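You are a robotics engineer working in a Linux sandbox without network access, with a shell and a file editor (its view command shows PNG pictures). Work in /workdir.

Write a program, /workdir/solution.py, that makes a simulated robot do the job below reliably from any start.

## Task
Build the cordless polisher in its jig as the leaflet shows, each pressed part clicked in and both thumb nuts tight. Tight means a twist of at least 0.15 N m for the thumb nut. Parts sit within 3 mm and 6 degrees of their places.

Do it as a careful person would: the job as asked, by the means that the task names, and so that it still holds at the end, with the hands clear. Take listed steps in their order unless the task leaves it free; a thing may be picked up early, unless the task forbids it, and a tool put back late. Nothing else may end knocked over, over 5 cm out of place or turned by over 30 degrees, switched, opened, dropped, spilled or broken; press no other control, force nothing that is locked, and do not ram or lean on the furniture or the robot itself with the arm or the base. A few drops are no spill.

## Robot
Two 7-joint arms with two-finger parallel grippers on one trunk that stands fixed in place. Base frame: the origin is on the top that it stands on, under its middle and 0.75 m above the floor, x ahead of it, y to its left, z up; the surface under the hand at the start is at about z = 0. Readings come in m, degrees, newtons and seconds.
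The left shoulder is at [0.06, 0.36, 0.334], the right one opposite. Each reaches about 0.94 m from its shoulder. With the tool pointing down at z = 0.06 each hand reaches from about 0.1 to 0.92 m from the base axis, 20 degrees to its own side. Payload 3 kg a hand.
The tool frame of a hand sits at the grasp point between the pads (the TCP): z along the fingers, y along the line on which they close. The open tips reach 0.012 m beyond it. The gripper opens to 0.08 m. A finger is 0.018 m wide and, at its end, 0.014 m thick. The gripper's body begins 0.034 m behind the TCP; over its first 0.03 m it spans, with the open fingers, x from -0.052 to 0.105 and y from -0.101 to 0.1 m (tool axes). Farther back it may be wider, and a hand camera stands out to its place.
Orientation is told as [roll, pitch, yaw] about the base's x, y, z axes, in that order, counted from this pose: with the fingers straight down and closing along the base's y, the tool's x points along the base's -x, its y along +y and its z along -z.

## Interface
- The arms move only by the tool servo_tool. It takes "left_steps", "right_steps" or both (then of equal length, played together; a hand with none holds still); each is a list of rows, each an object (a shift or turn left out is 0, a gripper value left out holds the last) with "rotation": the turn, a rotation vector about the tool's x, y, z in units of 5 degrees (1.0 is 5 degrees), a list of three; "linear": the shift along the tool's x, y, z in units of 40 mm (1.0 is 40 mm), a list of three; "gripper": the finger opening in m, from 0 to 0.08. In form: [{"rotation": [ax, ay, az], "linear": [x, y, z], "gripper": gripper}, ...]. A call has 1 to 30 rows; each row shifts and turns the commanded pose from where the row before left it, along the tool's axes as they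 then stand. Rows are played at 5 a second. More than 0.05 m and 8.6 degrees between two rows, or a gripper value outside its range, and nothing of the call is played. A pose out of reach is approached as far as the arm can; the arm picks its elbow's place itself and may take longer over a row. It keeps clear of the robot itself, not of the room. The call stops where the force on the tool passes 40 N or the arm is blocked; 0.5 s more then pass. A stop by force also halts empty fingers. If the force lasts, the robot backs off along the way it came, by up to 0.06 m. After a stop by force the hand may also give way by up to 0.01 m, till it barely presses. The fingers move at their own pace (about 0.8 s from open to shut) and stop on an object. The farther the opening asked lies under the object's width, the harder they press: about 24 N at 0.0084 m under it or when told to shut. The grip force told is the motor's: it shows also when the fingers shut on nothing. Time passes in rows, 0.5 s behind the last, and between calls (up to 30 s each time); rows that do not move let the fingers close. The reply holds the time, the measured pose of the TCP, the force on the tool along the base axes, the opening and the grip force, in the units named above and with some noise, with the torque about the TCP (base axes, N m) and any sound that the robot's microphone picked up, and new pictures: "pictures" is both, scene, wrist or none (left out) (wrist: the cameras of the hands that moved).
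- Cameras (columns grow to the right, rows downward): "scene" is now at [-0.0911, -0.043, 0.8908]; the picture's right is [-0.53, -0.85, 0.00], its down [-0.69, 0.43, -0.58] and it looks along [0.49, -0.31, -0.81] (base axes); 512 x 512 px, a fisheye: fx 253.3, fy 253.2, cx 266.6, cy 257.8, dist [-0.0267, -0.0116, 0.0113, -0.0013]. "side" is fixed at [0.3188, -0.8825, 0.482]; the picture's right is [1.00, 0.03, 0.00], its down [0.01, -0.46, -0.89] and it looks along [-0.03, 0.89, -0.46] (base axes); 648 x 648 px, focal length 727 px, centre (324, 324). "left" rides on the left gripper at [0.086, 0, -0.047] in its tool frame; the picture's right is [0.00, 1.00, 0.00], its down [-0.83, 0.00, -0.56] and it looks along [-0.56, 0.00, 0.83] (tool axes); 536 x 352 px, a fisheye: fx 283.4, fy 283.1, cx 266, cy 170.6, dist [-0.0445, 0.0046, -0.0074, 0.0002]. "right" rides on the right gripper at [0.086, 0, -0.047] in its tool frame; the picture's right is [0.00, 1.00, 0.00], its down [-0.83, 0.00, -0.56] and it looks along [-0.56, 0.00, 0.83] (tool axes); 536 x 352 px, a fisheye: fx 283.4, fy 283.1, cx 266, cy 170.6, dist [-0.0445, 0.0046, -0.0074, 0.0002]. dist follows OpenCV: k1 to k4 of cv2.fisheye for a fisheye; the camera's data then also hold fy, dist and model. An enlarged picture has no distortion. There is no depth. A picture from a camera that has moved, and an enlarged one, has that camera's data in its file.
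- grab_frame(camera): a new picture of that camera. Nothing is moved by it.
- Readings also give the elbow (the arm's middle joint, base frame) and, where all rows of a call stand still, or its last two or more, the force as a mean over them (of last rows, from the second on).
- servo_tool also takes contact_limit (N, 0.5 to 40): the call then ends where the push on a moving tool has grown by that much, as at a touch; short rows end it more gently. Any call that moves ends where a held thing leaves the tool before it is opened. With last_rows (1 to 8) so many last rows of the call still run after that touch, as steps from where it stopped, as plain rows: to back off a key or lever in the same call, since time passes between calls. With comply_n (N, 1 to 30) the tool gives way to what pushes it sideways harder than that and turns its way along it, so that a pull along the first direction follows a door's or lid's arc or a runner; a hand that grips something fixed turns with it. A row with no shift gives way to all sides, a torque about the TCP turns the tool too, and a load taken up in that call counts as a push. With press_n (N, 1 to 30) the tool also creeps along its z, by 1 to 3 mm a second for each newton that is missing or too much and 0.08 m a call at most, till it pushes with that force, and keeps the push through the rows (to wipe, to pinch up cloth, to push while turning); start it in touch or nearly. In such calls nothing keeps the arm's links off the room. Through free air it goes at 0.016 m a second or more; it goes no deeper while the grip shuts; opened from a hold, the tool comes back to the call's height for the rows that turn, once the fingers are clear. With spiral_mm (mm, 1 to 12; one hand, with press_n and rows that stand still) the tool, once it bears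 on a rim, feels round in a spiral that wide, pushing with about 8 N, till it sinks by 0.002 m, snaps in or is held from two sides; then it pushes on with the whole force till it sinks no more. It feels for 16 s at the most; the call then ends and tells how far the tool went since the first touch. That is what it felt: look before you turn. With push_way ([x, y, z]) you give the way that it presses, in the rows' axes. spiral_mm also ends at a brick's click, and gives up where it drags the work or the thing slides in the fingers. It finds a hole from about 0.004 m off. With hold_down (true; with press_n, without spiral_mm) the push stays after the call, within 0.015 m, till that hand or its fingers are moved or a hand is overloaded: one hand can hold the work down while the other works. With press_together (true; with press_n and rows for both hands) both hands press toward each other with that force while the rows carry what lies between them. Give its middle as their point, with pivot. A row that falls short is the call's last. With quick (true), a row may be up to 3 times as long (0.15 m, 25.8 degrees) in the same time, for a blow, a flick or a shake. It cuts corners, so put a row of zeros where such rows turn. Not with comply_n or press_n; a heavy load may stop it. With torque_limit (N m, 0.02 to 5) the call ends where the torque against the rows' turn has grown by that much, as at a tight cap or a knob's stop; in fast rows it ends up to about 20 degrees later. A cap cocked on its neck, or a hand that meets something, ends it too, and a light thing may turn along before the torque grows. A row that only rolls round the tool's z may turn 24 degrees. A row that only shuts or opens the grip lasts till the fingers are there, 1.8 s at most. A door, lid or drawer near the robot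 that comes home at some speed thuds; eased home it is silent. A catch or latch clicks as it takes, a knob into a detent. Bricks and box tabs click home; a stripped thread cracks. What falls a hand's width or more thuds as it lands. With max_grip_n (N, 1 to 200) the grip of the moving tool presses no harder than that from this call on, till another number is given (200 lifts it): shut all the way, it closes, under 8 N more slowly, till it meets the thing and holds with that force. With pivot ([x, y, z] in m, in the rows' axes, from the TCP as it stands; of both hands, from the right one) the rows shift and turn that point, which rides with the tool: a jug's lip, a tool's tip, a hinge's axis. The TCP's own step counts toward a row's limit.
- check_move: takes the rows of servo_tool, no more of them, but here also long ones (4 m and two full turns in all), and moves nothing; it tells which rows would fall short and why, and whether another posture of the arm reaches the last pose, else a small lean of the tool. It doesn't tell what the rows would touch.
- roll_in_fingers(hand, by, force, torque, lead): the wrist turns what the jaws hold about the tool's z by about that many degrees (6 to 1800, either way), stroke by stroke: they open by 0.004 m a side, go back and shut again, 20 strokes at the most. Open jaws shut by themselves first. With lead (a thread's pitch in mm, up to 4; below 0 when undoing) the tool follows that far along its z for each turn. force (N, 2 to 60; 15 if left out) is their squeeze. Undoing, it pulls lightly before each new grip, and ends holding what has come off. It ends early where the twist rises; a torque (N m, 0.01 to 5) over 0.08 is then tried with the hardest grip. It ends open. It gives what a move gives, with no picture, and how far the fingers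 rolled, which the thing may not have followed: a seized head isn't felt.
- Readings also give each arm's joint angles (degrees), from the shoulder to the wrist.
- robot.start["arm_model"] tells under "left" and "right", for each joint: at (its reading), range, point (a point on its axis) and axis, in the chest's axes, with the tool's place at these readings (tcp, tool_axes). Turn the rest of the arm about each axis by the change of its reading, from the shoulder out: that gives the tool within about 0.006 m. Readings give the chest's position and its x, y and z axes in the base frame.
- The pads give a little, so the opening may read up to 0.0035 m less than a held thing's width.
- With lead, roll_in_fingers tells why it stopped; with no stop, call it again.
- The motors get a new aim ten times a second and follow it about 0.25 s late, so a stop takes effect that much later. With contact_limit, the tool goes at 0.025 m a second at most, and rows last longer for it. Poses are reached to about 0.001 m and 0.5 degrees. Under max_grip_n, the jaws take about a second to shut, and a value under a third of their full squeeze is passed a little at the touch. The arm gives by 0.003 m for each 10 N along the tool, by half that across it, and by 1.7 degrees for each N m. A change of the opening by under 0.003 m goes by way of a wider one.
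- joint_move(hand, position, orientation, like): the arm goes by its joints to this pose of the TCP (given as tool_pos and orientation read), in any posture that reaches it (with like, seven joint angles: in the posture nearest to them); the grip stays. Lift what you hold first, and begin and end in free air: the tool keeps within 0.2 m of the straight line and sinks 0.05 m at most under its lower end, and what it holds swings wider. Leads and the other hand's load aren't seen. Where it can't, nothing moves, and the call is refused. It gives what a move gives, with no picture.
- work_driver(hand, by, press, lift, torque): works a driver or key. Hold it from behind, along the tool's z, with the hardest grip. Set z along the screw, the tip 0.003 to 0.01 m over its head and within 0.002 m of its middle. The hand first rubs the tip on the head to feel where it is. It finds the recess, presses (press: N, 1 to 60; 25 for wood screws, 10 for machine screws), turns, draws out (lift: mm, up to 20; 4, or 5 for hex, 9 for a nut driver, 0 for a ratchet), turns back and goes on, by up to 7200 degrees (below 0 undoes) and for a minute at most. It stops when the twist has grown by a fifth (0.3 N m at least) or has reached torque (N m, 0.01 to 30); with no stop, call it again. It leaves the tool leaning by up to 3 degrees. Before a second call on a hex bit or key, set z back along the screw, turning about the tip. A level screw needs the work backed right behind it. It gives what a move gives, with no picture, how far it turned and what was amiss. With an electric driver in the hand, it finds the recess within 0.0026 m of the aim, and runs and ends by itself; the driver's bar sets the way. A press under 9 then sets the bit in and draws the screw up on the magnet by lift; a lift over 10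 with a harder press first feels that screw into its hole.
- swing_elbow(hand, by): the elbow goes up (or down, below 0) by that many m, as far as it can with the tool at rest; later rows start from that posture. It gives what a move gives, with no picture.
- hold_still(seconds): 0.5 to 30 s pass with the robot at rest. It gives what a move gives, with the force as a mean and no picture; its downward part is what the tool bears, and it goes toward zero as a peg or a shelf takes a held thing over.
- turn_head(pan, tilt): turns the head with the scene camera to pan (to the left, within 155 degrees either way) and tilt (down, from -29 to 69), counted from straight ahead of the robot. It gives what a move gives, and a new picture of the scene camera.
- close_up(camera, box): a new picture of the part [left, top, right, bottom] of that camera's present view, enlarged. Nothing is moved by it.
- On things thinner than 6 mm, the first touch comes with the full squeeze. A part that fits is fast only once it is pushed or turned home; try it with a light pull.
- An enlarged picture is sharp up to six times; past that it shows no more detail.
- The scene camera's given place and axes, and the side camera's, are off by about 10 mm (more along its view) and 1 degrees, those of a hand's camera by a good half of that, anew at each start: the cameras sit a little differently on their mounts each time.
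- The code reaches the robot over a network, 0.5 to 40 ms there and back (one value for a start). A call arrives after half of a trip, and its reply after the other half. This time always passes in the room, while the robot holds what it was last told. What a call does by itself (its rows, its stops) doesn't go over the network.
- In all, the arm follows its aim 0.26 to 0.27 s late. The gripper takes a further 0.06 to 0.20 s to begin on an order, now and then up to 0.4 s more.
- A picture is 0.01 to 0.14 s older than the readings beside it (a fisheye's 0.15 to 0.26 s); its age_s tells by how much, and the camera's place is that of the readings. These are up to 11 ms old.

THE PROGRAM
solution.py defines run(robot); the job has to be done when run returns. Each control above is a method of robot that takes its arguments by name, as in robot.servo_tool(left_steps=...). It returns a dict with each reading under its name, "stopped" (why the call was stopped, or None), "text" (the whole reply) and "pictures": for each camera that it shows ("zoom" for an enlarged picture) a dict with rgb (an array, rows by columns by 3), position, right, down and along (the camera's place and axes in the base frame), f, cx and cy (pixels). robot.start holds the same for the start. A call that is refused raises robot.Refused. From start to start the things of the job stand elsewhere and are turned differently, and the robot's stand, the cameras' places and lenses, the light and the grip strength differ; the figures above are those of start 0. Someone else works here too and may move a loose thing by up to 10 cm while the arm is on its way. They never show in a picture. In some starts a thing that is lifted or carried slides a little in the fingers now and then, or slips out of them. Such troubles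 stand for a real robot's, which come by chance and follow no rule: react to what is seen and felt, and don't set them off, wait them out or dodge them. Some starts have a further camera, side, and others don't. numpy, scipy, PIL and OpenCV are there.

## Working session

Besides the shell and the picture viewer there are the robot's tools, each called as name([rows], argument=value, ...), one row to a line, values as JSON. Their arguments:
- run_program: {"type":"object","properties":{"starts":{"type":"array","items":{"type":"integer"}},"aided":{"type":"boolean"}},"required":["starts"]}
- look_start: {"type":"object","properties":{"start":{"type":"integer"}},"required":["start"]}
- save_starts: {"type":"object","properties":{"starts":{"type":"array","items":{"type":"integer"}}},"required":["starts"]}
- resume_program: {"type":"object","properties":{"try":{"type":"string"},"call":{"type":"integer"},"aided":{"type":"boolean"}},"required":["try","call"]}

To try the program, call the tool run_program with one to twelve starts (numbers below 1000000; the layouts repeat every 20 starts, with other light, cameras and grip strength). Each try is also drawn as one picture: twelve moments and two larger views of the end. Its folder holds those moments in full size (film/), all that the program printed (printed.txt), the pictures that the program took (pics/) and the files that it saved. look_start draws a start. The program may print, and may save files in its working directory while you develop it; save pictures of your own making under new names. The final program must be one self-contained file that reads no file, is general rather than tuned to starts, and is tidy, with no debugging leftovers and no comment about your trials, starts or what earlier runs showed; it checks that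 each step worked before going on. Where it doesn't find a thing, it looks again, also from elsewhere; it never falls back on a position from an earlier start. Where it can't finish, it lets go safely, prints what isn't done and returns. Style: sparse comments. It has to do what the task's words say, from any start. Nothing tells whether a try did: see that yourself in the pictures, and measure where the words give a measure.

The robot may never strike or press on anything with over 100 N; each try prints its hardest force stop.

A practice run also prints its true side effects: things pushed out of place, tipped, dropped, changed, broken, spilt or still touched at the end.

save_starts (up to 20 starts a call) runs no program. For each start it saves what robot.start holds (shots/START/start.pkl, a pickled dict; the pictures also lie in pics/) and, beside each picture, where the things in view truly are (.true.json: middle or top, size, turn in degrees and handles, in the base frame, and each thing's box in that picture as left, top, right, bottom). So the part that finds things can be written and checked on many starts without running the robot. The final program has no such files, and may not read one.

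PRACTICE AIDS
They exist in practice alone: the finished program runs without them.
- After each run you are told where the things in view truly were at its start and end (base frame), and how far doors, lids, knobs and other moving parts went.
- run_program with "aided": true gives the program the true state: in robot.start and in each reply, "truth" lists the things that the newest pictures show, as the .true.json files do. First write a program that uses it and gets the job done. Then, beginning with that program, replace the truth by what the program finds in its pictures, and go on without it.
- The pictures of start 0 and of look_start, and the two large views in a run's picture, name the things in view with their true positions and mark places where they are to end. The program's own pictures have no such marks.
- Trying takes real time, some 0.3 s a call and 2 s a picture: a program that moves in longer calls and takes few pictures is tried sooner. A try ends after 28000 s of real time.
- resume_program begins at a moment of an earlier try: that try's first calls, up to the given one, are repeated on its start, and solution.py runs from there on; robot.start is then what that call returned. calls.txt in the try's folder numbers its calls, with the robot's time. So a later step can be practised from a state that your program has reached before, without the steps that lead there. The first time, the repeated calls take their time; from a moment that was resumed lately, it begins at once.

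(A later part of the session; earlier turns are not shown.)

```bash
cd /workdir; wc -l dev/*.py; cat dev/p1_vision.py
```

```text
    52 dev/ba.py
    66 dev/base.py
    24 dev/build.py
     8 dev/ed.py
     5 dev/exp.py
    93 dev/head_old.py
    31 dev/kin.py
    74 dev/mech.py
    13 dev/mont.py
    44 dev/opt.py
    48 dev/p0_dev.py
   470 dev/p1_vision.py
   194 dev/p2_arm.py
   606 dev/p3_job.py
  1318 dev/sol.py
    42 dev/tv.py
  3088 total
"""Builds the cordless polisher. Lengths are in mm and angles in degrees, in the base frame."""
from dataclasses import dataclass
from itertools import permutations, product

import cv2
import numpy as np
from scipy.spatial.transform import Rotation as Rot

UP = np.array([0.0, 0.0, 1.0])
DOWN = np.diag([-1.0, 1.0, -1.0])
CAMERA_AT = np.array([86.0, 0.0, -47.0])
CAMERA_AXES = np.array([[0, 1, 0], [-0.8262, 0, -0.5633], [-0.5633, 0, 0.8262]]).T


# ---------------------------------------------------------------- geometry

def rot(axes, angles):
    return Rot.from_euler(axes, angles, degrees=True).as_matrix()


def pose(position, axes=np.eye(3)):
    T = np.eye(4)
    T[:3, :3], T[:3, 3] = axes, position
    return T


def flat(position, yaw=0.0):
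    return pose(position, rot('z', yaw))


def apply(T, points):
    return np.asarray(points, float) @ T[:3, :3].T + T[:3, 3]


def heading(T):
    return np.degrees(np.arctan2(T[1, 0], T[0, 0]))


def nudged(T, x, axes=np.eye(3)):
    turn = Rot.from_rotvec(axes @ np.radians(x[3:6])).as_matrix()
    return pose(T[:3, 3] + axes @ x[:3], turn @ T[:3, :3])


def wrap(angle, period=360):
    return (angle + period / 2) % period - period / 2


def outline(length, width, corner, z, u=0.0):
    """A rounded rectangle, counter-clockwise."""
    a = np.radians(np.linspace(0, 90, 13) + np.arange(0, 360, 90)[:, None])
    mid = np.array([[1, 1], [-1, 1], [-1, -1], [1, -1]]) * [length / 2 - corner, width / 2 - corner]
    x, y = mid[:, :1] + corner * np.cos(a), mid[:, 1:] + corner * np.sin(a)
    return np.c_[x.ravel() + u, y.ravel(), np.full(a.size, float(z))]


def circle(radius, z, u=0.0):
    return outline(2 * radius, 2 * radius, radius, z, u)


def lathe(*profile, u=0.0):
    return np.vstack([circle(r, z, u) for r, z in profile])


def block(length, width, height, corner, fillet):
    levels = [(fillet, 0), (0.3 * fillet, 0.3 * fillet), (0, fillet)]
    levels += [(inset, height - z) for inset, z in levels]
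    return np.vstack([outline(length - 2 * i, width - 2 * i, max(corner - i, 0.01), z) for i, z in levels])


def trace(loop, step=None, count=None, measure=None):
    """Evenly spaced points and directions along a closed line."""
    measure = loop if measure is None else measure
    lengths = np.linalg.norm(np.roll(measure, -1, 0) - measure, axis=1)
    ends = np.cumsum(lengths)
    count = count or max(20, int(ends[-1] / step))
    at = (np.arange(count) + 0.5) * ends[-1] / count
    i = np.searchsorted(ends, at)
    side = (np.roll(loop, -1, 0) - loop)[i]
    points = loop[i] + side * (1 - (ends[i] - at) / lengths[i])[:, None]
    return np.c_[points, side / np.linalg.norm(side, axis=1)[:, None]]


def fill(length, width, z, u=0.0, step=2.0):
    x, y = (np.linspace(-s / 2, s / 2, int(s / step) + 2) for s in (length, width))
    return np.array([[a + u, b, z] for a in x for b in y])


def band(inner, outer, z):
    return np.vstack([trace(circle(r, z), count=24)[:, :3] for r in np.linspace(inner, outer, 3)])


# ---------------------------------------------------------------- what things look like

class Shape:
    """Convex solids give silhouettes, lines are sharp edges, rims and face serve the coarse search."""

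    def __init__(self, solids=(), lines=(), rims=(), face=None, colour=None, period=0, tint=None, pin=False):
        self.pin = pin
        self.solids, self.face, self.colour, self.period, self.tint = solids, face, colour, period, tint
        step = 3.0 if tint is not None else 1.5
        self.lines = np.vstack([trace(line, step) for line in lines] + [np.zeros((0, 6))])
        self.rims = [trace(rim, 1.0) for rim in rims]

    def edges(self, view, T):
        found = [self.lines]
        for solid in self.solids:
            uv = view.project(apply(T, solid))
            hull = cv2.convexHull(uv.astype(np.float32), returnPoints=False)[:, 0]
            count = int(np.clip(np.ptp(solid, axis=0).sum() * 1.3, 40, 200))
            edges = trace(solid[hull], count=count, measure=uv[hull])
            found.append(edges[edges[:, 2] > solid[0, 2] + 0.1] if self.pin else edges)
        return np.vstack(found)


POCKETS = {'motor': (63, 44, 28), 'speed': (0, 18, 36), 'switch': (-27, 16, 24), 'battery': (-78, 68, 38)}
SPINDLE_U, STUD_US = 110.0, (31.0, -124.0)
HOLES = [(SPINDLE_U, 4.6), (STUD_US[0], 3.45), (0.0, 3.45), (-27.0, 3.45), (STUD_US[1], 3.45)]
RIM_Z, FLOOR_Z, LID_Z = 13.0, 4.0, 37.0


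def housing_shape():
    """The wall tops of the lower shell; each line has its brighter side on the left."""
    lines = [outline(274.4, 56.4, 13, RIM_Z), outline(267.6, 49.3, 9, RIM_Z - 0.3)[::-1],
             circle(16.5, 10, SPINDLE_U), circle(13.25, 10, SPINDLE_U)[::-1]]
    for u, length, width in POCKETS.values():
        lines += [outline(length + 5.7, width + 5.7, 0.1, 11, u),
                  outline(length + 0.85, width + 0.85, 0.1, 11, u)[::-1]]
    return Shape(lines=lines, period=360, tint=np.array([1.0, 0.0, -0.4]))


def can(radius, start, end):
    """A lying cylinder with flats above and below."""
    a = np.radians(np.arange(0, 360, 7.5))
    return np.vstack([np.c_[a * 0 + u, radius * np.cos(a), np.clip(11 + radius * np.sin(a), 0.2, 21.8)]
                      for u in (start, end)])


def rod(radius, bottom, top, end_radius, chamfer):
    return lathe((radius, bottom), (radius, top - chamfer), (end_radius, top))


def pin_shape(radius, bottom, top, end_radius, chamfer):
    return Shape([rod(radius, bottom, top, end_radius, chamfer)], [circle(end_radius, top)], pin=True)


HOUSING = housing_shape()
SPINDLE_PIN = pin_shape(4, 50, 62.3, 2.45, 1.3)
STUD_PIN = pin_shape(3, 38, 47.1, 1.95, 2)
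STEM_PIN = pin_shape(2.8, 38, 47, 2.1, 0.7)
PLATE_PIN = Shape([lathe((24.9, 65), (24.9, 71.2)), rod(3.9, 71, 77, 2.9, 1)])
HOLE = Shape(rims=[circle(3.7, 24)], face=band(0.5, 2.2, 24), colour='black')
SHAPES = {
    'bearing': Shape([lathe((13, 0), (13, 11.1))], [circle(r, 11.1) for r in (11, 8.7, 6.85)],
                     [circle(r, 11) for r in (13, 11, 8.8, 6.9)], band(7.5, 12.5, 11), 'grey'),
    'spindle': Shape([rod(4, 15.9, 58, 2.45, 1.3)], [circle(2.45, 58)], [circle(12.6, 16), circle(3.8, 57.5)],
                     band(6, 11, 16), 'brass'),
    'bush': Shape([lathe((9, 0), (9, 11.8))], [circle(4.35, 11.8), circle(9, 11.8)], [circle(9, 12), circle(4.4, 12)],
                  band(5.3, 8.2, 12), 'white'),
    'motor': Shape([can(13.9, -21.7, 21.6), can(13.75, -21.7, -15.5)], [outline(37.1, 17.4, 0.1, 21.8, 3.05)],
                   [outline(37.1, 17.4, 0.1, 21.8, 3.05), outline(6.2, 18, 0.1, 21.8, -18.6)],
                   fill(2.5, 13, 21.8, -18.8), 'black', 360),
    'switch': Shape([block(15.9, 23.8, 19.9, 1, 0.85), rod(2.8, 20, 43, 2.1, 0.7)], [], [outline(16, 24, 0.8, 19.7)],
                    fill(13, 21, 20), 'black', 180),
    'speed': Shape([block(17.9, 35.8, 22, 1.1, 1), rod(2.8, 22, 43, 2.1, 0.7)], [], [outline(18, 36, 0.8, 21.7)],
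                   fill(15, 33, 22), 'green', 180),
    'battery': Shape([block(67.6, 37.7, 19.8, 2.9, 2.1)], [], [outline(67.2, 37.2, 2.5, 19.2)],
                     fill(64, 34, 20, step=4), 'blue', 180),
    'lid': Shape([block(274, 56, 24, 12.7, 0.5)], [circle(r, 24, u) for u, r in HOLES], [],
                 fill(250, 44, 24, step=10), 'black', 360),
    'nut': Shape([rod(9.75, 0, 12.1, 9.25, 0.5)], [circle(3.3, 12.1)], [circle(9.5, 12), circle(3.2, 12)],
                 band(4.2, 8.5, 12), 'brass'),
    'button': Shape([rod(8.4, 0.3, 12.4, 6.8, 1.5)], [circle(6.8, 12.4)], [circle(8.2, 11)], band(1.5, 6.2, 12), 'red'),
    'wheel': Shape([rod(8, 0.2, 11, 7.05, 2.1)], [], [circle(7.5, 10.5)], band(1.5, 6, 11), 'yellow'),
    'ring': Shape([lathe((16, 0), (16, 12))], [circle(4.3, 12), circle(16, 12)], [circle(16, 12), circle(4.3, 12)],
                  band(6, 14.5, 12), 'grey'),
    'plate': Shape([lathe((24.9, 15.1), (24.9, 21.2)), rod(3.9, 21, 27, 2.9, 1)], [], [circle(25, 21)],
                   band(8, 23, 21), 'blue'),
    'pad': Shape([lathe((25.5, 0), (25.5, 8), (27.9, 18.5), (25.1, 22.3))], [circle(25.1, 22.3)], [circle(27.5, 19)],
                 band(5, 24, 22), 'yellow'),
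}
HUES = {'red': (0, 14), 'orange': (21, 10), 'brass': (43, 15), 'yellow': (50, 12), 'green': (125, 35),
        'blue': (220, 25)}


def likeness(rgb, colour):
    """How well colours (1 = the mat) match a named colour, from 0 to 1."""
    hue, saturation, value = np.moveaxis(cv2.cvtColor(rgb.astype(np.float32), cv2.COLOR_RGB2HSV), -1, 0)
    if colour in HUES:
        middle, spread = HUES[colour]
        glare = np.clip((value - 1.25) / 0.15, 0, 1) * (saturation < 0.3)
        tinted = np.clip((saturation - 0.12) / 0.25, 0, 1) * np.clip(2 - abs(wrap(hue - middle)) / spread * 1.3, 0, 1)
        return np.maximum(tinted, 0.45 * glare * (colour == 'brass'))
    plain = np.clip((0.42 - saturation * np.minimum(1, value / 0.4)) / 0.2, 0, 1)
    if colour == 'black':
        return plain * np.clip((0.85 - value) / 0.3, 0, 1)
    return plain * np.clip((value - 0.6) / 0.4, 0, 1) if colour == 'white' else plain


# ---------------------------------------------------------------- pictures

def sample(image, uv):
    uv = np.clip(uv, -5, 5000).astype(np.float32)
    return cv2.remap(image, uv[..., 0], uv[..., 1], cv2.INTER_LINEAR, borderMode=cv2.BORDER_REPLICATE)


def to_pixels(lens, d):
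    x, y, z = d[..., 0], d[..., 1], d[..., 2]
    if lens.get('model') == 'fisheye':
        r = np.hypot(x, y) + 1e-9
        t = np.arctan2(r, z)
        scale = t * (1 + sum(k * t ** (2 * i + 2) for i, k in enumerate(lens['dist']))) / r
    else:
        scale = 1 / np.maximum(z, 1.0)
    return np.stack([lens['cx'] + lens['f'] * scale * x, lens['cy'] + lens.get('fy', lens['f']) * scale * y], -1)


class View:
    """A picture with its camera. `mount` corrects the camera's place and axes, `white` is the mat's colour."""

    def __init__(self, picture, tcp=None, mount=np.zeros(6), white=None):
        self.lens = picture
        axes = Rot.from_matrix(np.stack([picture[k] for k in ('right', 'down', 'along')], 1)).as_matrix()
        self.tool = None if tcp is None else pose(tcp, axes @ CAMERA_AXES.T)
        self.given = pose(np.array(picture['position']) * 1000 if tcp is None else apply(self.tool, CAMERA_AT), axes)
        self.remount(mount)
        self.white = white
        self.image = cv2.GaussianBlur(np.sqrt(picture['rgb'].astype(np.float32) / 255), (0, 0), 1.0)
        self.noise = float(np.median(np.linalg.norm(np.diff(self.image, axis=1), axis=2)))

    def remount(self, mount):
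        self.camera = nudged(self.given, mount, self.given[:3, :3])

    def project(self, points):
        return to_pixels(self.lens, (points - self.camera[:3, 3]) @ self.camera[:3, :3])

    def holds(self, uv, margin=2):
        return ((uv > margin) & (uv < np.array(self.image.shape[1::-1]) - 1 - margin)).all(-1)

    def scale(self, point):
        return self.lens['f'] / max((point - self.camera[:3, 3]) @ self.camera[:3, 2], 20)

    def colours(self, points):
        uv = self.project(points)
        uv = uv[self.holds(uv)]
        return sample(self.image, uv[None])[0] ** 2 if len(uv) else np.zeros((0, 3))

    def share(self, points, colour):
        rgb = self.colours(points)
        return float(likeness(rgb[None] / self.white, colour).mean()) if len(rgb) else 0.0

    def plan(self, corner, size, z, density):
        """The picture laid flat on the plane at height z, and where it has data."""
        x, y = np.meshgrid(corner[0] + np.arange(size) / density, corner[1] + np.arange(size) / density)
        uv = self.project(np.stack([x, y, np.full_like(x, z)], -1))
        blur = 0.4 * self.scale(np.r_[corner + size / density / 2, z]) / density
        image = cv2.GaussianBlur(self.image, (0, 0), min(blur, 4)) if blur > 1 else self.image
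        return sample(image, uv), self.holds(uv).astype(np.float32)


# ---------------------------------------------------------------- fitting shapes to edges

class Match:
    """For each edge point of a shape, the nearest picture edge across it."""

    def __init__(self, view, shape, T, reach):
        edges = shape.edges(view, T)
        self.view, self.scale = view, view.scale(T[:3, 3] + 10 * T[:3, 2])
        reach = max(reach * self.scale, 2.0)
        uv = view.project(apply(T, edges[:, :3]))
        inside = view.holds(uv, reach + 2)
        self.seen = inside.mean()
        self.points, uv = edges[inside, :3], uv[inside]
        along = view.project(apply(T, self.points + 0.1 * edges[inside, 3:])) - uv
        along /= np.linalg.norm(along, axis=1, keepdims=True) + 1e-12
        self.normal = along[:, ::-1] * [1, -1]
        self.target, self.weight = uv, np.zeros(len(uv))
        if not len(uv):
            return
        s = np.arange(-np.ceil(reach) - 1, np.ceil(reach) + 1.01, 0.5)
        line = uv[:, None] + s[None, :, None] * self.normal[:, None]
        strip = sum(sample(view.image, line + k * along[:, None]) for k in (-2, 0, 2)) / 3
        slope, s = strip[:, 2:] - strip[:, :-2], s[1:-1]
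        slope = np.linalg.norm(slope, axis=2) if shape.tint is None else slope @ shape.tint
        a, b, c = slope[:, :-2], slope[:, 1:-1], slope[:, 2:]
        merit = ((b >= a) & (b > c)) * np.sqrt(np.maximum(b, 0)) * np.exp(-0.5 * (s[1:-1] / (0.6 * reach)) ** 2)
        best = np.arange(len(uv)), merit.argmax(1)
        a, b, c = a[best], b[best], c[best]
        shift = s[1:-1][best[1]] + 0.25 * (a - c) / np.minimum(a - 2 * b + c, -1e-9)
        self.weight = (merit[best] > 0) * np.clip(b / (2 * view.noise + 0.003) - 0.7, 0, 1)
        self.target = uv + np.where(self.weight > 0, shift, 0)[:, None] * self.normal

    def errors(self, T):
        """Distances from the edges, in units of what a good fit may leave."""
        off = ((self.view.project(apply(T, self.points)) - self.target) * self.normal).sum(1)
        return off / np.hypot(0.5, 0.12 * self.scale)

    def support(self, T):
        return self.weight * np.clip(2.5 - abs(self.errors(T)), 0, 1)


def solve(errors, weights, x, spread, soft):
    """A few robust Gauss-Newton steps; `spread` is how far each parameter is expected to lie from zero."""
    free = np.flatnonzero(spread)
    prior = np.diag(1.0 / np.asarray(spread, float)[free] ** 2)
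    x = x.copy()
    for _ in range(3):
        e = errors(x)
        J = np.stack([(errors(x + 0.01 * np.eye(len(x))[i]) - e) / 0.01 for i in free], 1)
        w = weights / (1 + (e / soft) ** 2)
        x[free] -= np.linalg.solve(J.T @ (J * w[:, None]) + prior, J.T @ (w * e) + prior @ x[free])
    return x


def fit(views, shape, T, spread, reaches=(2.5, 1.8, 1.2, 0.8, 0.5, 0.5), axes=np.eye(3)):
    """Moves a shape onto the edges in the views. Gives its pose and the share of its edges that were found."""
    x = np.zeros(6)
    for reach in reaches:
        matches = [Match(view, shape, nudged(T, x, axes), reach) for view in views]
        if max(m.seen for m in matches) < 0.15:
            return T, 0.0
        x = solve(lambda x: np.concatenate([m.errors(nudged(T, x, axes)) for m in matches]),
                  np.concatenate([m.weight for m in matches]), x, spread, 1 + 2 * (reach - 0.5))
    T = nudged(T, x, axes)
    return T, float(np.concatenate([m.support(T) for m in matches]).mean())


def calibrate(views, poses, z=None):
    """Finds a hand camera's mount together with the housing, from the housing's pose in each single view."""
    T = flat(np.mean([p[:3, 3] for p in poses], 0), heading(poses[0]))
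    T[2, 3] = T[2, 3] if z is None else z
    x, spread = np.zeros(12), [6, 6, 6, 0.8, 0.8, 0.8, 50, 50, 8 * (z is None), 0, 0, 20]
    for view in views:
        view.remount(x[:6])
    for reach in (0.8, 1.5, 1.0, 0.7, 0.5, 0.5):
        matches = [Match(view, HOUSING, p, reach) for view, p in zip(views, poses)]

        def errors(x):
            for view in views:
                view.remount(x[:6])
            return np.concatenate([m.errors(nudged(T, x[6:])) for m in matches])
        for soft in (1000, 5, 1) if not x.any() else (1,):
            x = solve(errors, np.concatenate([m.weight for m in matches]), x, spread, soft)
        errors(x)
        poses = [nudged(T, x[6:])] * len(views)
    return x[:6], poses[0], [float(m.support(poses[0]).mean()) for m in matches]


# ---------------------------------------------------------------- searching

def stamp(points, values, yaw, density, half):
    kernel = np.zeros((2 * half + 1, 2 * half + 1), np.float32)
    i, j = np.round(points[:, :2] @ rot('z', yaw)[:2, :2].T * density).astype(int).T + half
    np.add.at(kernel, (j, i), values)
    return kernel


def peaks(score, count, apart):
    tops = score == cv2.dilate(score, np.ones((apart, apart), np.uint8))
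    j, i = np.nonzero(tops & (score > 0))
    order = np.argsort(-score[j, i])[:count]
    return zip(j[order], i[order])


def scan(view, shape, middle, reach, count=4):
    """Likely poses of a part standing within reach of `middle`, at that height, best first."""
    radius = max(np.hypot(*rim[:, :2].T).max() for rim in shape.rims)
    density = 1.5 if reach < 50 or radius < 20 and not shape.period else 0.8
    half, size = int(radius * density) + 2, int(2 * (reach + radius) * density)
    corner = middle[:2] - size / density / 2
    fields = {}
    for z in {rim[0, 2] for rim in shape.rims}:
        image, valid = view.plan(corner, size, middle[2] + z, density)
        gx, gy = (cv2.Sobel(image, -1, *d, scale=0.125) for d in ((1, 0), (0, 1)))
        gain = valid / ((gx * gx + gy * gy).sum(2) + 0.02 ** 2)
        fields[z] = (gy * gy - gx * gx).sum(2) * gain, -2 * (gx * gy).sum(2) * gain
    image, valid = view.plan(corner, size, middle[2] + shape.face[0, 2], density)
    colour = likeness(image ** 2 / view.white, shape.colour) * valid
    yaws = np.arange(0, shape.period, min(10, 120 / radius / density)) if shape.period else [0.0]
    best, best_yaw = np.zeros((size, size), np.float32), np.zeros((size, size))

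    def gather(field, points, values, yaw):
        return cv2.filter2D(field, -1, stamp(points, values, yaw, density, half), borderType=cv2.BORDER_CONSTANT)
    for yaw in yaws:
        score = 0
        for z, (cos, sin) in fields.items():
            rims = [rim for rim in shape.rims if rim[0, 2] == z]
            weight = np.concatenate([np.full(len(rim), 1 / len(rim) / len(shape.rims)) for rim in rims])
            rims = np.vstack(rims)
            twice = 2 * (np.arctan2(rims[:, 4], rims[:, 3]) + np.radians(yaw))
            score = score + gather(cos, rims, weight * np.cos(twice), yaw) + gather(sin, rims, weight * np.sin(twice), yaw)
        score *= 0.15 + gather(colour, shape.face, 1 / len(shape.face), yaw)
        best_yaw[score > best] = yaw
        best = np.maximum(best, score)
    return [flat(np.r_[corner + np.array([i, j]) / density, middle[2]], best_yaw[j, i])
            for j, i in peaks(best, count, 9)]


def lid_guesses(view, middle, reach):
    """Poses of the top shell that put its holes on dark spots."""
    spots = np.array([T[:3, 3] for T in scan(view, HOLE, middle, reach + 130, 14)]).reshape(-1, 3)
    holes = np.array([[u, 0, 0] for u, _ in HOLES])
    guesses = []
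    for a, b in permutations(spots, 2):
        for i, j in ((0, 1), (1, 2), (2, 3), (1, 3), (3, 4)):
            span = holes[i, 0] - holes[j, 0]
            if abs(np.linalg.norm(a - b) - span) < 1 + 0.04 * span:
                way = (a - b) / np.linalg.norm(a - b)
                T = flat((a + b - way * (holes[i, 0] + holes[j, 0])) / 2, np.degrees(np.arctan2(way[1], way[0])))
                off = np.linalg.norm(apply(T, holes)[:, None] - spots, axis=2).min(1)
                guesses.append((np.clip(1.3 - off / 4, 0, 1).sum() + view.share(apply(T, SHAPES['lid'].face), 'black'), T))
    return [T for _, T in sorted(guesses, key=lambda g: -g[0])[:4]]


def appearance(view, kind, T):
    """How well the colours at a pose suit a part."""
    shape = SHAPES[kind]
    suit = min(1.0, view.share(apply(T, shape.face), shape.colour) / 0.5)
    if kind == 'motor':
        top = apply(T, fill(30, 12, 22, 4))
        suit *= view.share(top, 'grey') - 0.5 * view.share(top, 'black')
    return suit


def find(view, kind, middle, reach, expected=None):
    """Candidates for a part near `middle` as (merit, pose), best first."""
    shape = SHAPES[kind]
    guesses = lid_guesses(view, middle, reach) if kind == 'lid' else scan(view, shape, middle, reach)
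    found = []
    for T in guesses + ([] if expected is None else [expected]):
        if appearance(view, kind, T) > 0.3:
            T, support = fit([view], shape, T, [5, 5, 0, 0, 0, 8 if shape.period else 0])
            seen = Match(view, shape, T, 0.5).seen
            found.append((support * appearance(view, kind, T) * min(1, seen / (0.5 if kind == 'lid' else 0.95)), T))
    return sorted(found, key=lambda f: -f[0])


def find_housing(view, guess, reach=35, density=1.2):
    """The housing's pose in one view of a hand camera, trying both ends, and how well it fits."""
    size, half = int(2 * (145 + reach) * density), int(145 * density)
    corner = guess[:2, 3] - size / density / 2
    lines, tries = HOUSING.lines, []
    for dz in (-12, -6, 0, 6, 12):
        image, valid = view.plan(corner, size, guess[2, 3] + 12 + dz, density)
        gx, gy = (np.tanh(cv2.Sobel((image @ HOUSING.tint).astype(np.float32), -1, *d) * 4) * valid
                  for d in ((1, 0), (0, 1)))
        for yaw in heading(guess) + np.r_[-4.5:4.6:1.5, 175.5:184.6:1.5]:
            tx, ty = (lines[:, 3:5] @ rot('z', yaw)[:2, :2].T).T
            score = sum(cv2.matchTemplate(g, stamp(lines, v, yaw, density, half), cv2.TM_CCORR)
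                        for g, v in ((gx, -ty), (gy, tx)))
            _, top, _, at = cv2.minMaxLoc(score)
            tries.append((top, flat(np.r_[corner + (np.array(at) + half) / density, guess[2, 3] + dz], yaw)))
    fits = [fit([view], HOUSING, T, [5, 5, 8, 1, 1, 3], (1.8, 1.5, 1.2, 0.8, 0.5))
            for _, T in sorted(tries, key=lambda t: -t[0])[:3]]
    return max(fits, key=lambda f: f[1])


def spot_housing(view):
    """The rough pose of the long orange shell in a head picture, or None."""
    corner, density = np.array([0.0, -500.0]), 0.5
    image, valid = view.plan(corner, 500, 17, density)
    rgb = image ** 2
    mask = (likeness(rgb / np.median(rgb, axis=(0, 1)) * np.median(rgb), 'orange') * valid > 0.75).astype(np.uint8)
    mask = cv2.morphologyEx(mask, cv2.MORPH_CLOSE, np.ones((3, 3), np.uint8))
    found = []
    for contour in cv2.findContours(mask, cv2.RETR_EXTERNAL, cv2.CHAIN_APPROX_SIMPLE)[0]:
        middle, sides, angle = cv2.minAreaRect(contour)
        misfit = abs(max(sides) / density - 278) / 40 + abs(min(sides) / density - 62) / 25
        if misfit < 1.3 and cv2.contourArea(contour) > 0.65 * sides[0] * sides[1]:
            found.append((misfit, flat(np.r_[corner + np.array(middle) / density, 5], angle + 90 * (sides[0] < sides[1]))))
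    return min(found, key=lambda f: f[0])[1] if found else None
```

```bash
cd /workdir; cat dev/p2_arm.py; cat dev/p0_dev.py; cat dev/build.py
```

```text
# ---------------------------------------------------------------- the arms

TIP = 12.2
HAND_BOXES = [(32, 32, 101), (52, 0, 35), (0, 105, 18)]  # behind, ahead, aside; all from 34 above the TCP


class Trouble(Exception):
    pass


def hand_pose(position, yaw, lean=0.0):
    return pose(position, rot('ZY', [yaw, lean]) @ DOWN)


def moved(T, shift):
    return pose(T[:3, 3] + shift, T[:3, :3])


def at_height(T, z):
    return moved(T, (z - T[2, 3]) * UP)


def clearance(tool, opening, points):
    """The least distance from the open hand, or from its way down, to any of the points."""
    x, y, z = apply(np.linalg.inv(tool), points).T
    y = abs(y)
    boxes = [(b, a, -w, w, -34) for b, a, w in HAND_BOXES]
    boxes += [(w, w, opening / 2, opening / 2 + t, end) for w, t, end in ((9, 15, TIP), (10, 20, -4), (11, 27, -16))]
    gaps = [np.linalg.norm(np.maximum([np.maximum(-behind - x, x - ahead), np.maximum(near - y, y - far), z - end], 0), axis=0)
            for behind, ahead, near, far, end in boxes]
    return float(np.min(gaps, initial=100))


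class Link:
    """The robot, its latest readings and what it has heard."""

    def __init__(self, robot):
        self.robot, self.reply = robot, dict(robot.start)
        self.sounds = set()

    def __call__(self, control, **arguments):
        DEV.count += 1  #DEV
        try:
            reply = getattr(self.robot, control)(**arguments)
        except self.robot.Refused as refusal:
            raise Trouble(f'{control} was refused: {refusal}')
        self.reply.update(reply)
        for line in reply['text'].splitlines():
            if line.startswith('heard'):
                self.sounds.update(sound for sound in ('snap', 'pop') if sound in line)
        DEV.note(self, control, arguments, reply)  #DEV
        return reply

    def heard(self, sound):
        """Whether a sound has come since this was last asked. A part snaps home and pops loose."""
        came = sound in self.sounds
        self.sounds.discard(sound)
        return came


class Arm:
    """Each arm works across the robot's middle, as neither can reach down beside its own foot."""

    def __init__(self, link, hand):
        self.link, self.hand = link, hand
        self.side = 1 if hand == 'right' else -1
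        self.foot = np.array([60.0, -360.0 * self.side])
        self.lens = link.robot.start['pictures'][hand]
        self.mount, self.white = np.zeros(6), None

    def reading(self, name):
        return np.array(self.link.reply[f'{self.hand}_{name}'], float)

    @property
    def tool(self):
        return pose(self.reading('tool_pos') * 1000, rot('xyz', self.reading('orientation')) @ DOWN)

    @property
    def gap(self):
        return float(self.reading('finger_gap')) * 1000

    def unwound(self, yaw):
        return self.side * (wrap(self.side * yaw - 95) + 95)

    def angles(self, T):
        yaw, lean, roll = Rot.from_matrix(T[:3, :3] @ DOWN).as_euler('ZYX', degrees=True)
        return np.array([self.unwound(yaw), lean, roll])

    def bearing(self, point):
        """The direction from the arm's foot to a point, counted toward the far side."""
        return np.degrees(np.arctan2(self.side * (point[1] - self.foot[1]), point[0] - self.foot[0]))

    def rows(self, goals, step=40.0, turn=8.0):
        rows, T = [], self.tool
        for goal in goals:
            start, a, b = T[:3, 3], self.angles(T), self.angles(goal)
            count = int(np.ceil(max(np.linalg.norm(goal[:3, 3] - start) / step, np.linalg.norm(b - a) / turn, 1)))
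            for k in np.arange(1, count + 1) / count:
                after = pose(start + k * (goal[:3, 3] - start), rot('ZYX', a + k * (b - a)) @ DOWN)
                change, T = np.linalg.inv(T) @ after, after
                rows.append({'linear': (change[:3, 3] / 40).tolist(),
                             'rotation': (Rot.from_matrix(change[:3, :3]).as_rotvec(degrees=True) / 5).tolist()})
        return rows

    def plumb(self, drop, step):
        """Rows straight down (up below 0) that leave the rest of the commanded pose alone."""
        count = int(np.ceil(abs(drop) / step))
        return [{'linear': (-self.tool[2, :3] * drop / count / 40).tolist()} for _ in range(count)]

    def play(self, rows, **options):
        """Plays rows. True if a touch or a twist that was asked for ended them; other stops are trouble."""
        for i in range(0, len(rows), 30):
            stopped = self.link('servo_tool', **{f'{self.hand}_steps': rows[i:i + 30]}, **options)['stopped']
            if stopped and (not options or any(word in stopped for word in ('left the', 'slipped', 'blocked', 'its limit'))):
                raise Trouble(stopped)
            if stopped:
                return True
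        return False

    def reaches(self, goals):
        return 'every row is in reach' in self.link('check_move', **{f'{self.hand}_steps': self.rows(goals, 120, 40)})['text']

    def move(self, *goals, step=40.0, opening=None, rest=0):
        rows = self.rows(goals, step)
        if opening is not None:
            rows[0]['gripper'] = min(opening, 80) / 1000
        self.play(rows + [{}] * rest)
        if np.linalg.norm(self.tool[:3, 3] - goals[-1][:3, 3]) > 12:
            raise Trouble('the arm fell short')

    def settle(self, goal, points=((0, 0, TIP),), within=0.3):
        """Corrects the pose until the given points of the tool are over their places."""
        for tries_left in range(5, -1, -1):
            off = apply(goal, points) - apply(self.tool, points)
            if abs(off).max() > 8:
                raise Trouble('the arm fell short')
            if not tries_left or np.hypot(*off[:, :2].T).max() < within + 0.06 * (5 - tries_left):
                log('   settle', 5 - tries_left, off.ravel())  #DEV
                return
            self.play([{name: [0.7 * v for v in values] for name, values in row.items()} for row in self.rows([goal])])

    def descend(self, z, limit, step=1.5):
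        """Goes straight down to a height. True if it met something on the way."""
        drop = self.tool[2, 3] - z
        return drop > 0.1 and self.play(self.plumb(drop, step), contact_limit=limit)

    def feel_for_hole(self):
        self.play([{}] * 5, press_n=6, spiral_mm=3)

    def rise(self, z, gently=0.0):
        height = z - self.tool[2, 3]
        if height > 1:
            gently = min(gently, height)
            self.play(self.plumb(-gently, 5) + self.plumb(gently - height, 30))

    def grip(self, opening):
        self.play([{'gripper': min(opening, 80) / 1000}])

    def holds(self, width):
        return abs(self.gap - width + 1) < 4 and self.reading('gripper_force') > 3

    def swing(self, T, like):
        self.link('joint_move', hand=self.hand, position=(T[:3, 3] / 1000).tolist(), like=like,
                  orientation=Rot.from_matrix(T[:3, :3] @ DOWN).as_euler('xyz', degrees=True).tolist())

    def come(self, z):
        """Goes over the work with the elbow up."""
        T = hand_pose([300, 130 * self.side, z], 90 * self.side)
        turn = self.bearing(T[:3, 3])
        self.swing(T, [turn, 5, 0, 122, 0, 53, turn - 90])

    def park(self):
        self.swing(hand_pose([200, -800 * self.side, 500], 0), [0, -36, -53, 111, -28, 92, -48])

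    def picture(self, u, v, half):
        height, width = self.lens['rgb'].shape[:2]
        u, v = int(np.clip(u, half, width - half)), int(np.clip(v, half, height - half))
        reply = self.link('close_up', camera=self.hand, box=[u - half, v - half, u + half, v + half])
        view = View(reply['pictures']['zoom'], self.tool[:3, 3], self.mount, self.white)
        DEV.keep(self, view)  #DEV
        return view

    def look(self, point, radius):
        """An enlarged picture of what lies within `radius` of a point."""
        d = apply(np.linalg.inv(self.tool @ nudged(pose(CAMERA_AT, CAMERA_AXES), self.mount, CAMERA_AXES)), point)
        return self.picture(*to_pixels(self.lens, d), int(np.clip(self.lens['f'] * radius / np.linalg.norm(d), 45, 140)))

    def look_between_fingers(self):
        return self.picture(self.lens['cx'], np.inf, 115)

    def look_around(self):
        return self.picture(self.lens['cx'], 0, 140)

import pickle, base64, time as _time
np.set_printoptions(suppress=True, precision=2, linewidth=220)
class DEV:
    count = 0; t = 0; label = None; things = None; state = None; n = 0
    @classmethod
    def note(c, link, control, args, reply):
        c.t = reply.get('t', c.t)
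        if reply.get('truth'): c.things = reply['truth']
        s = reply.get('stopped')
        for line in reply['text'].splitlines():
            if line.startswith('heard'): log('   ***', line, 'call', c.count)
        if s and 'as much as was asked' not in s and 'torque' not in s and 'bears again' not in s: log('   STOP', control, s[:260])
    @classmethod
    def keep(c, arm, view):
        lens = {k: v for k, v in view.lens.items() if k != 'rgb'}
        with open('views.pkl', 'ab') as f:
            pickle.dump(dict(call=c.count, tag=c.label, hand=arm.hand, lens=lens, tcp=arm.tool[:3, 3], mount=arm.mount, white=arm.white, gap=arm.gap, truth=c.things, jpg=cv2.imencode('.png', view.lens['rgb'])[1]), f)
    @classmethod
    def truth(c, step, T):
        th = c.things
        while isinstance(th, dict): th = th.get('things') or next(iter(th.values()), None)
        if not th: return ''
        th = [t for t in th if t['name'] in step.name]
        if not th: return ''
        mid = apply(T, [5 * (step.kind == 'motor'), 0, step.height / 2])
        t = min(th, key=lambda t: np.linalg.norm(np.array(t['centre']) * 1000 - mid))
        return f"TRUE-off {np.array(t['centre']) * 1000 - mid} yaw {t.get('yaw')} tilt {t.get('tilt')}"
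    @classmethod
    def save(c, job, step):
        log('==', step.name, 'call', c.count)
        if step is STEPS[0] or step.kind == 'lid':
            log('   seen', {k: [(round(float(m), 2), T[:2, 3].round().astype(int).tolist()) for m, T in v] for k, v in job.sightings.items()})
        with open('states.pkl', 'ab') as f:
            pickle.dump((c.count, dict(arms=[(a.mount, a.white) for a in job.arms], arm=job.arms.index(job.arm), done=len(job.done), count=c.count,
                  rest={k: v for k, v in vars(job).items() if k not in ('link', 'arms', 'arm', 'done')})), f)
    @classmethod
    def restore(c, job):
        if not c.state: return False
        s = pickle.loads(base64.b64decode(c.state))
        for a, (m, w), lens in zip(job.arms, s['arms'], s['lenses']): a.mount, a.white, a.lens = m, w, dict(lens, rgb=np.zeros((352, 536, 1)))
        job.arm = job.arms[s['arm']]; job.done = STEPS[:s['done']]; c.count = s['count']
        vars(job).update(s['rest'])
        return True
def log(*a):
    with open('log.txt', 'a') as f: print(f'{DEV.t:4.0f}', *a, file=f)
def tag(*a): DEV.label = a
def desc(T): return f"{T[:3,3]} {heading(T):.2f}"
"""build.py dev|final [run_dir step_index]"""
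import sys,re,pickle,base64,json
D='/workdir/dev/'
src=''.join(open(D+f).read() for f in ('p1_vision.py','p2_arm.py','p3_job.py'))
if sys.argv[1]=='final':
    src=''.join(l for l in src.splitlines(True) if '#DEV' not in l).replace('          self.begin()','        self.begin()')
else:
    src+=open(D+'p0_dev.py').read()
    if len(sys.argv)>2:
        run=sys.argv[2]; S=[]
        with open(run+'/states.pkl','rb') as f:
            while True:
                try: S.append(pickle.load(f))
                except EOFError: break
        call,s=[x for x in S if x[1]['done']==int(sys.argv[3])][0]
        import glob
        st=run.split('_start')[1].strip('/'); first=sorted(glob.glob(f'/workdir/runs/*_start{st}/pics/000_left.json'))[-1]
        s['lenses']=[json.load(open(first.replace('left',h))) for h in ('left','right')]
        src+=f'DEV.state = {base64.b64encode(pickle.dumps(s))!r}\n'
        src=src.replace("link.robot.start['pictures'][hand]","None")
        print('resume at call',call)
open('/workdir/solution.py','w').write(src)
open('/workdir/dev/sol.py','w').write(src)
compile(src,'solution.py','exec')
```

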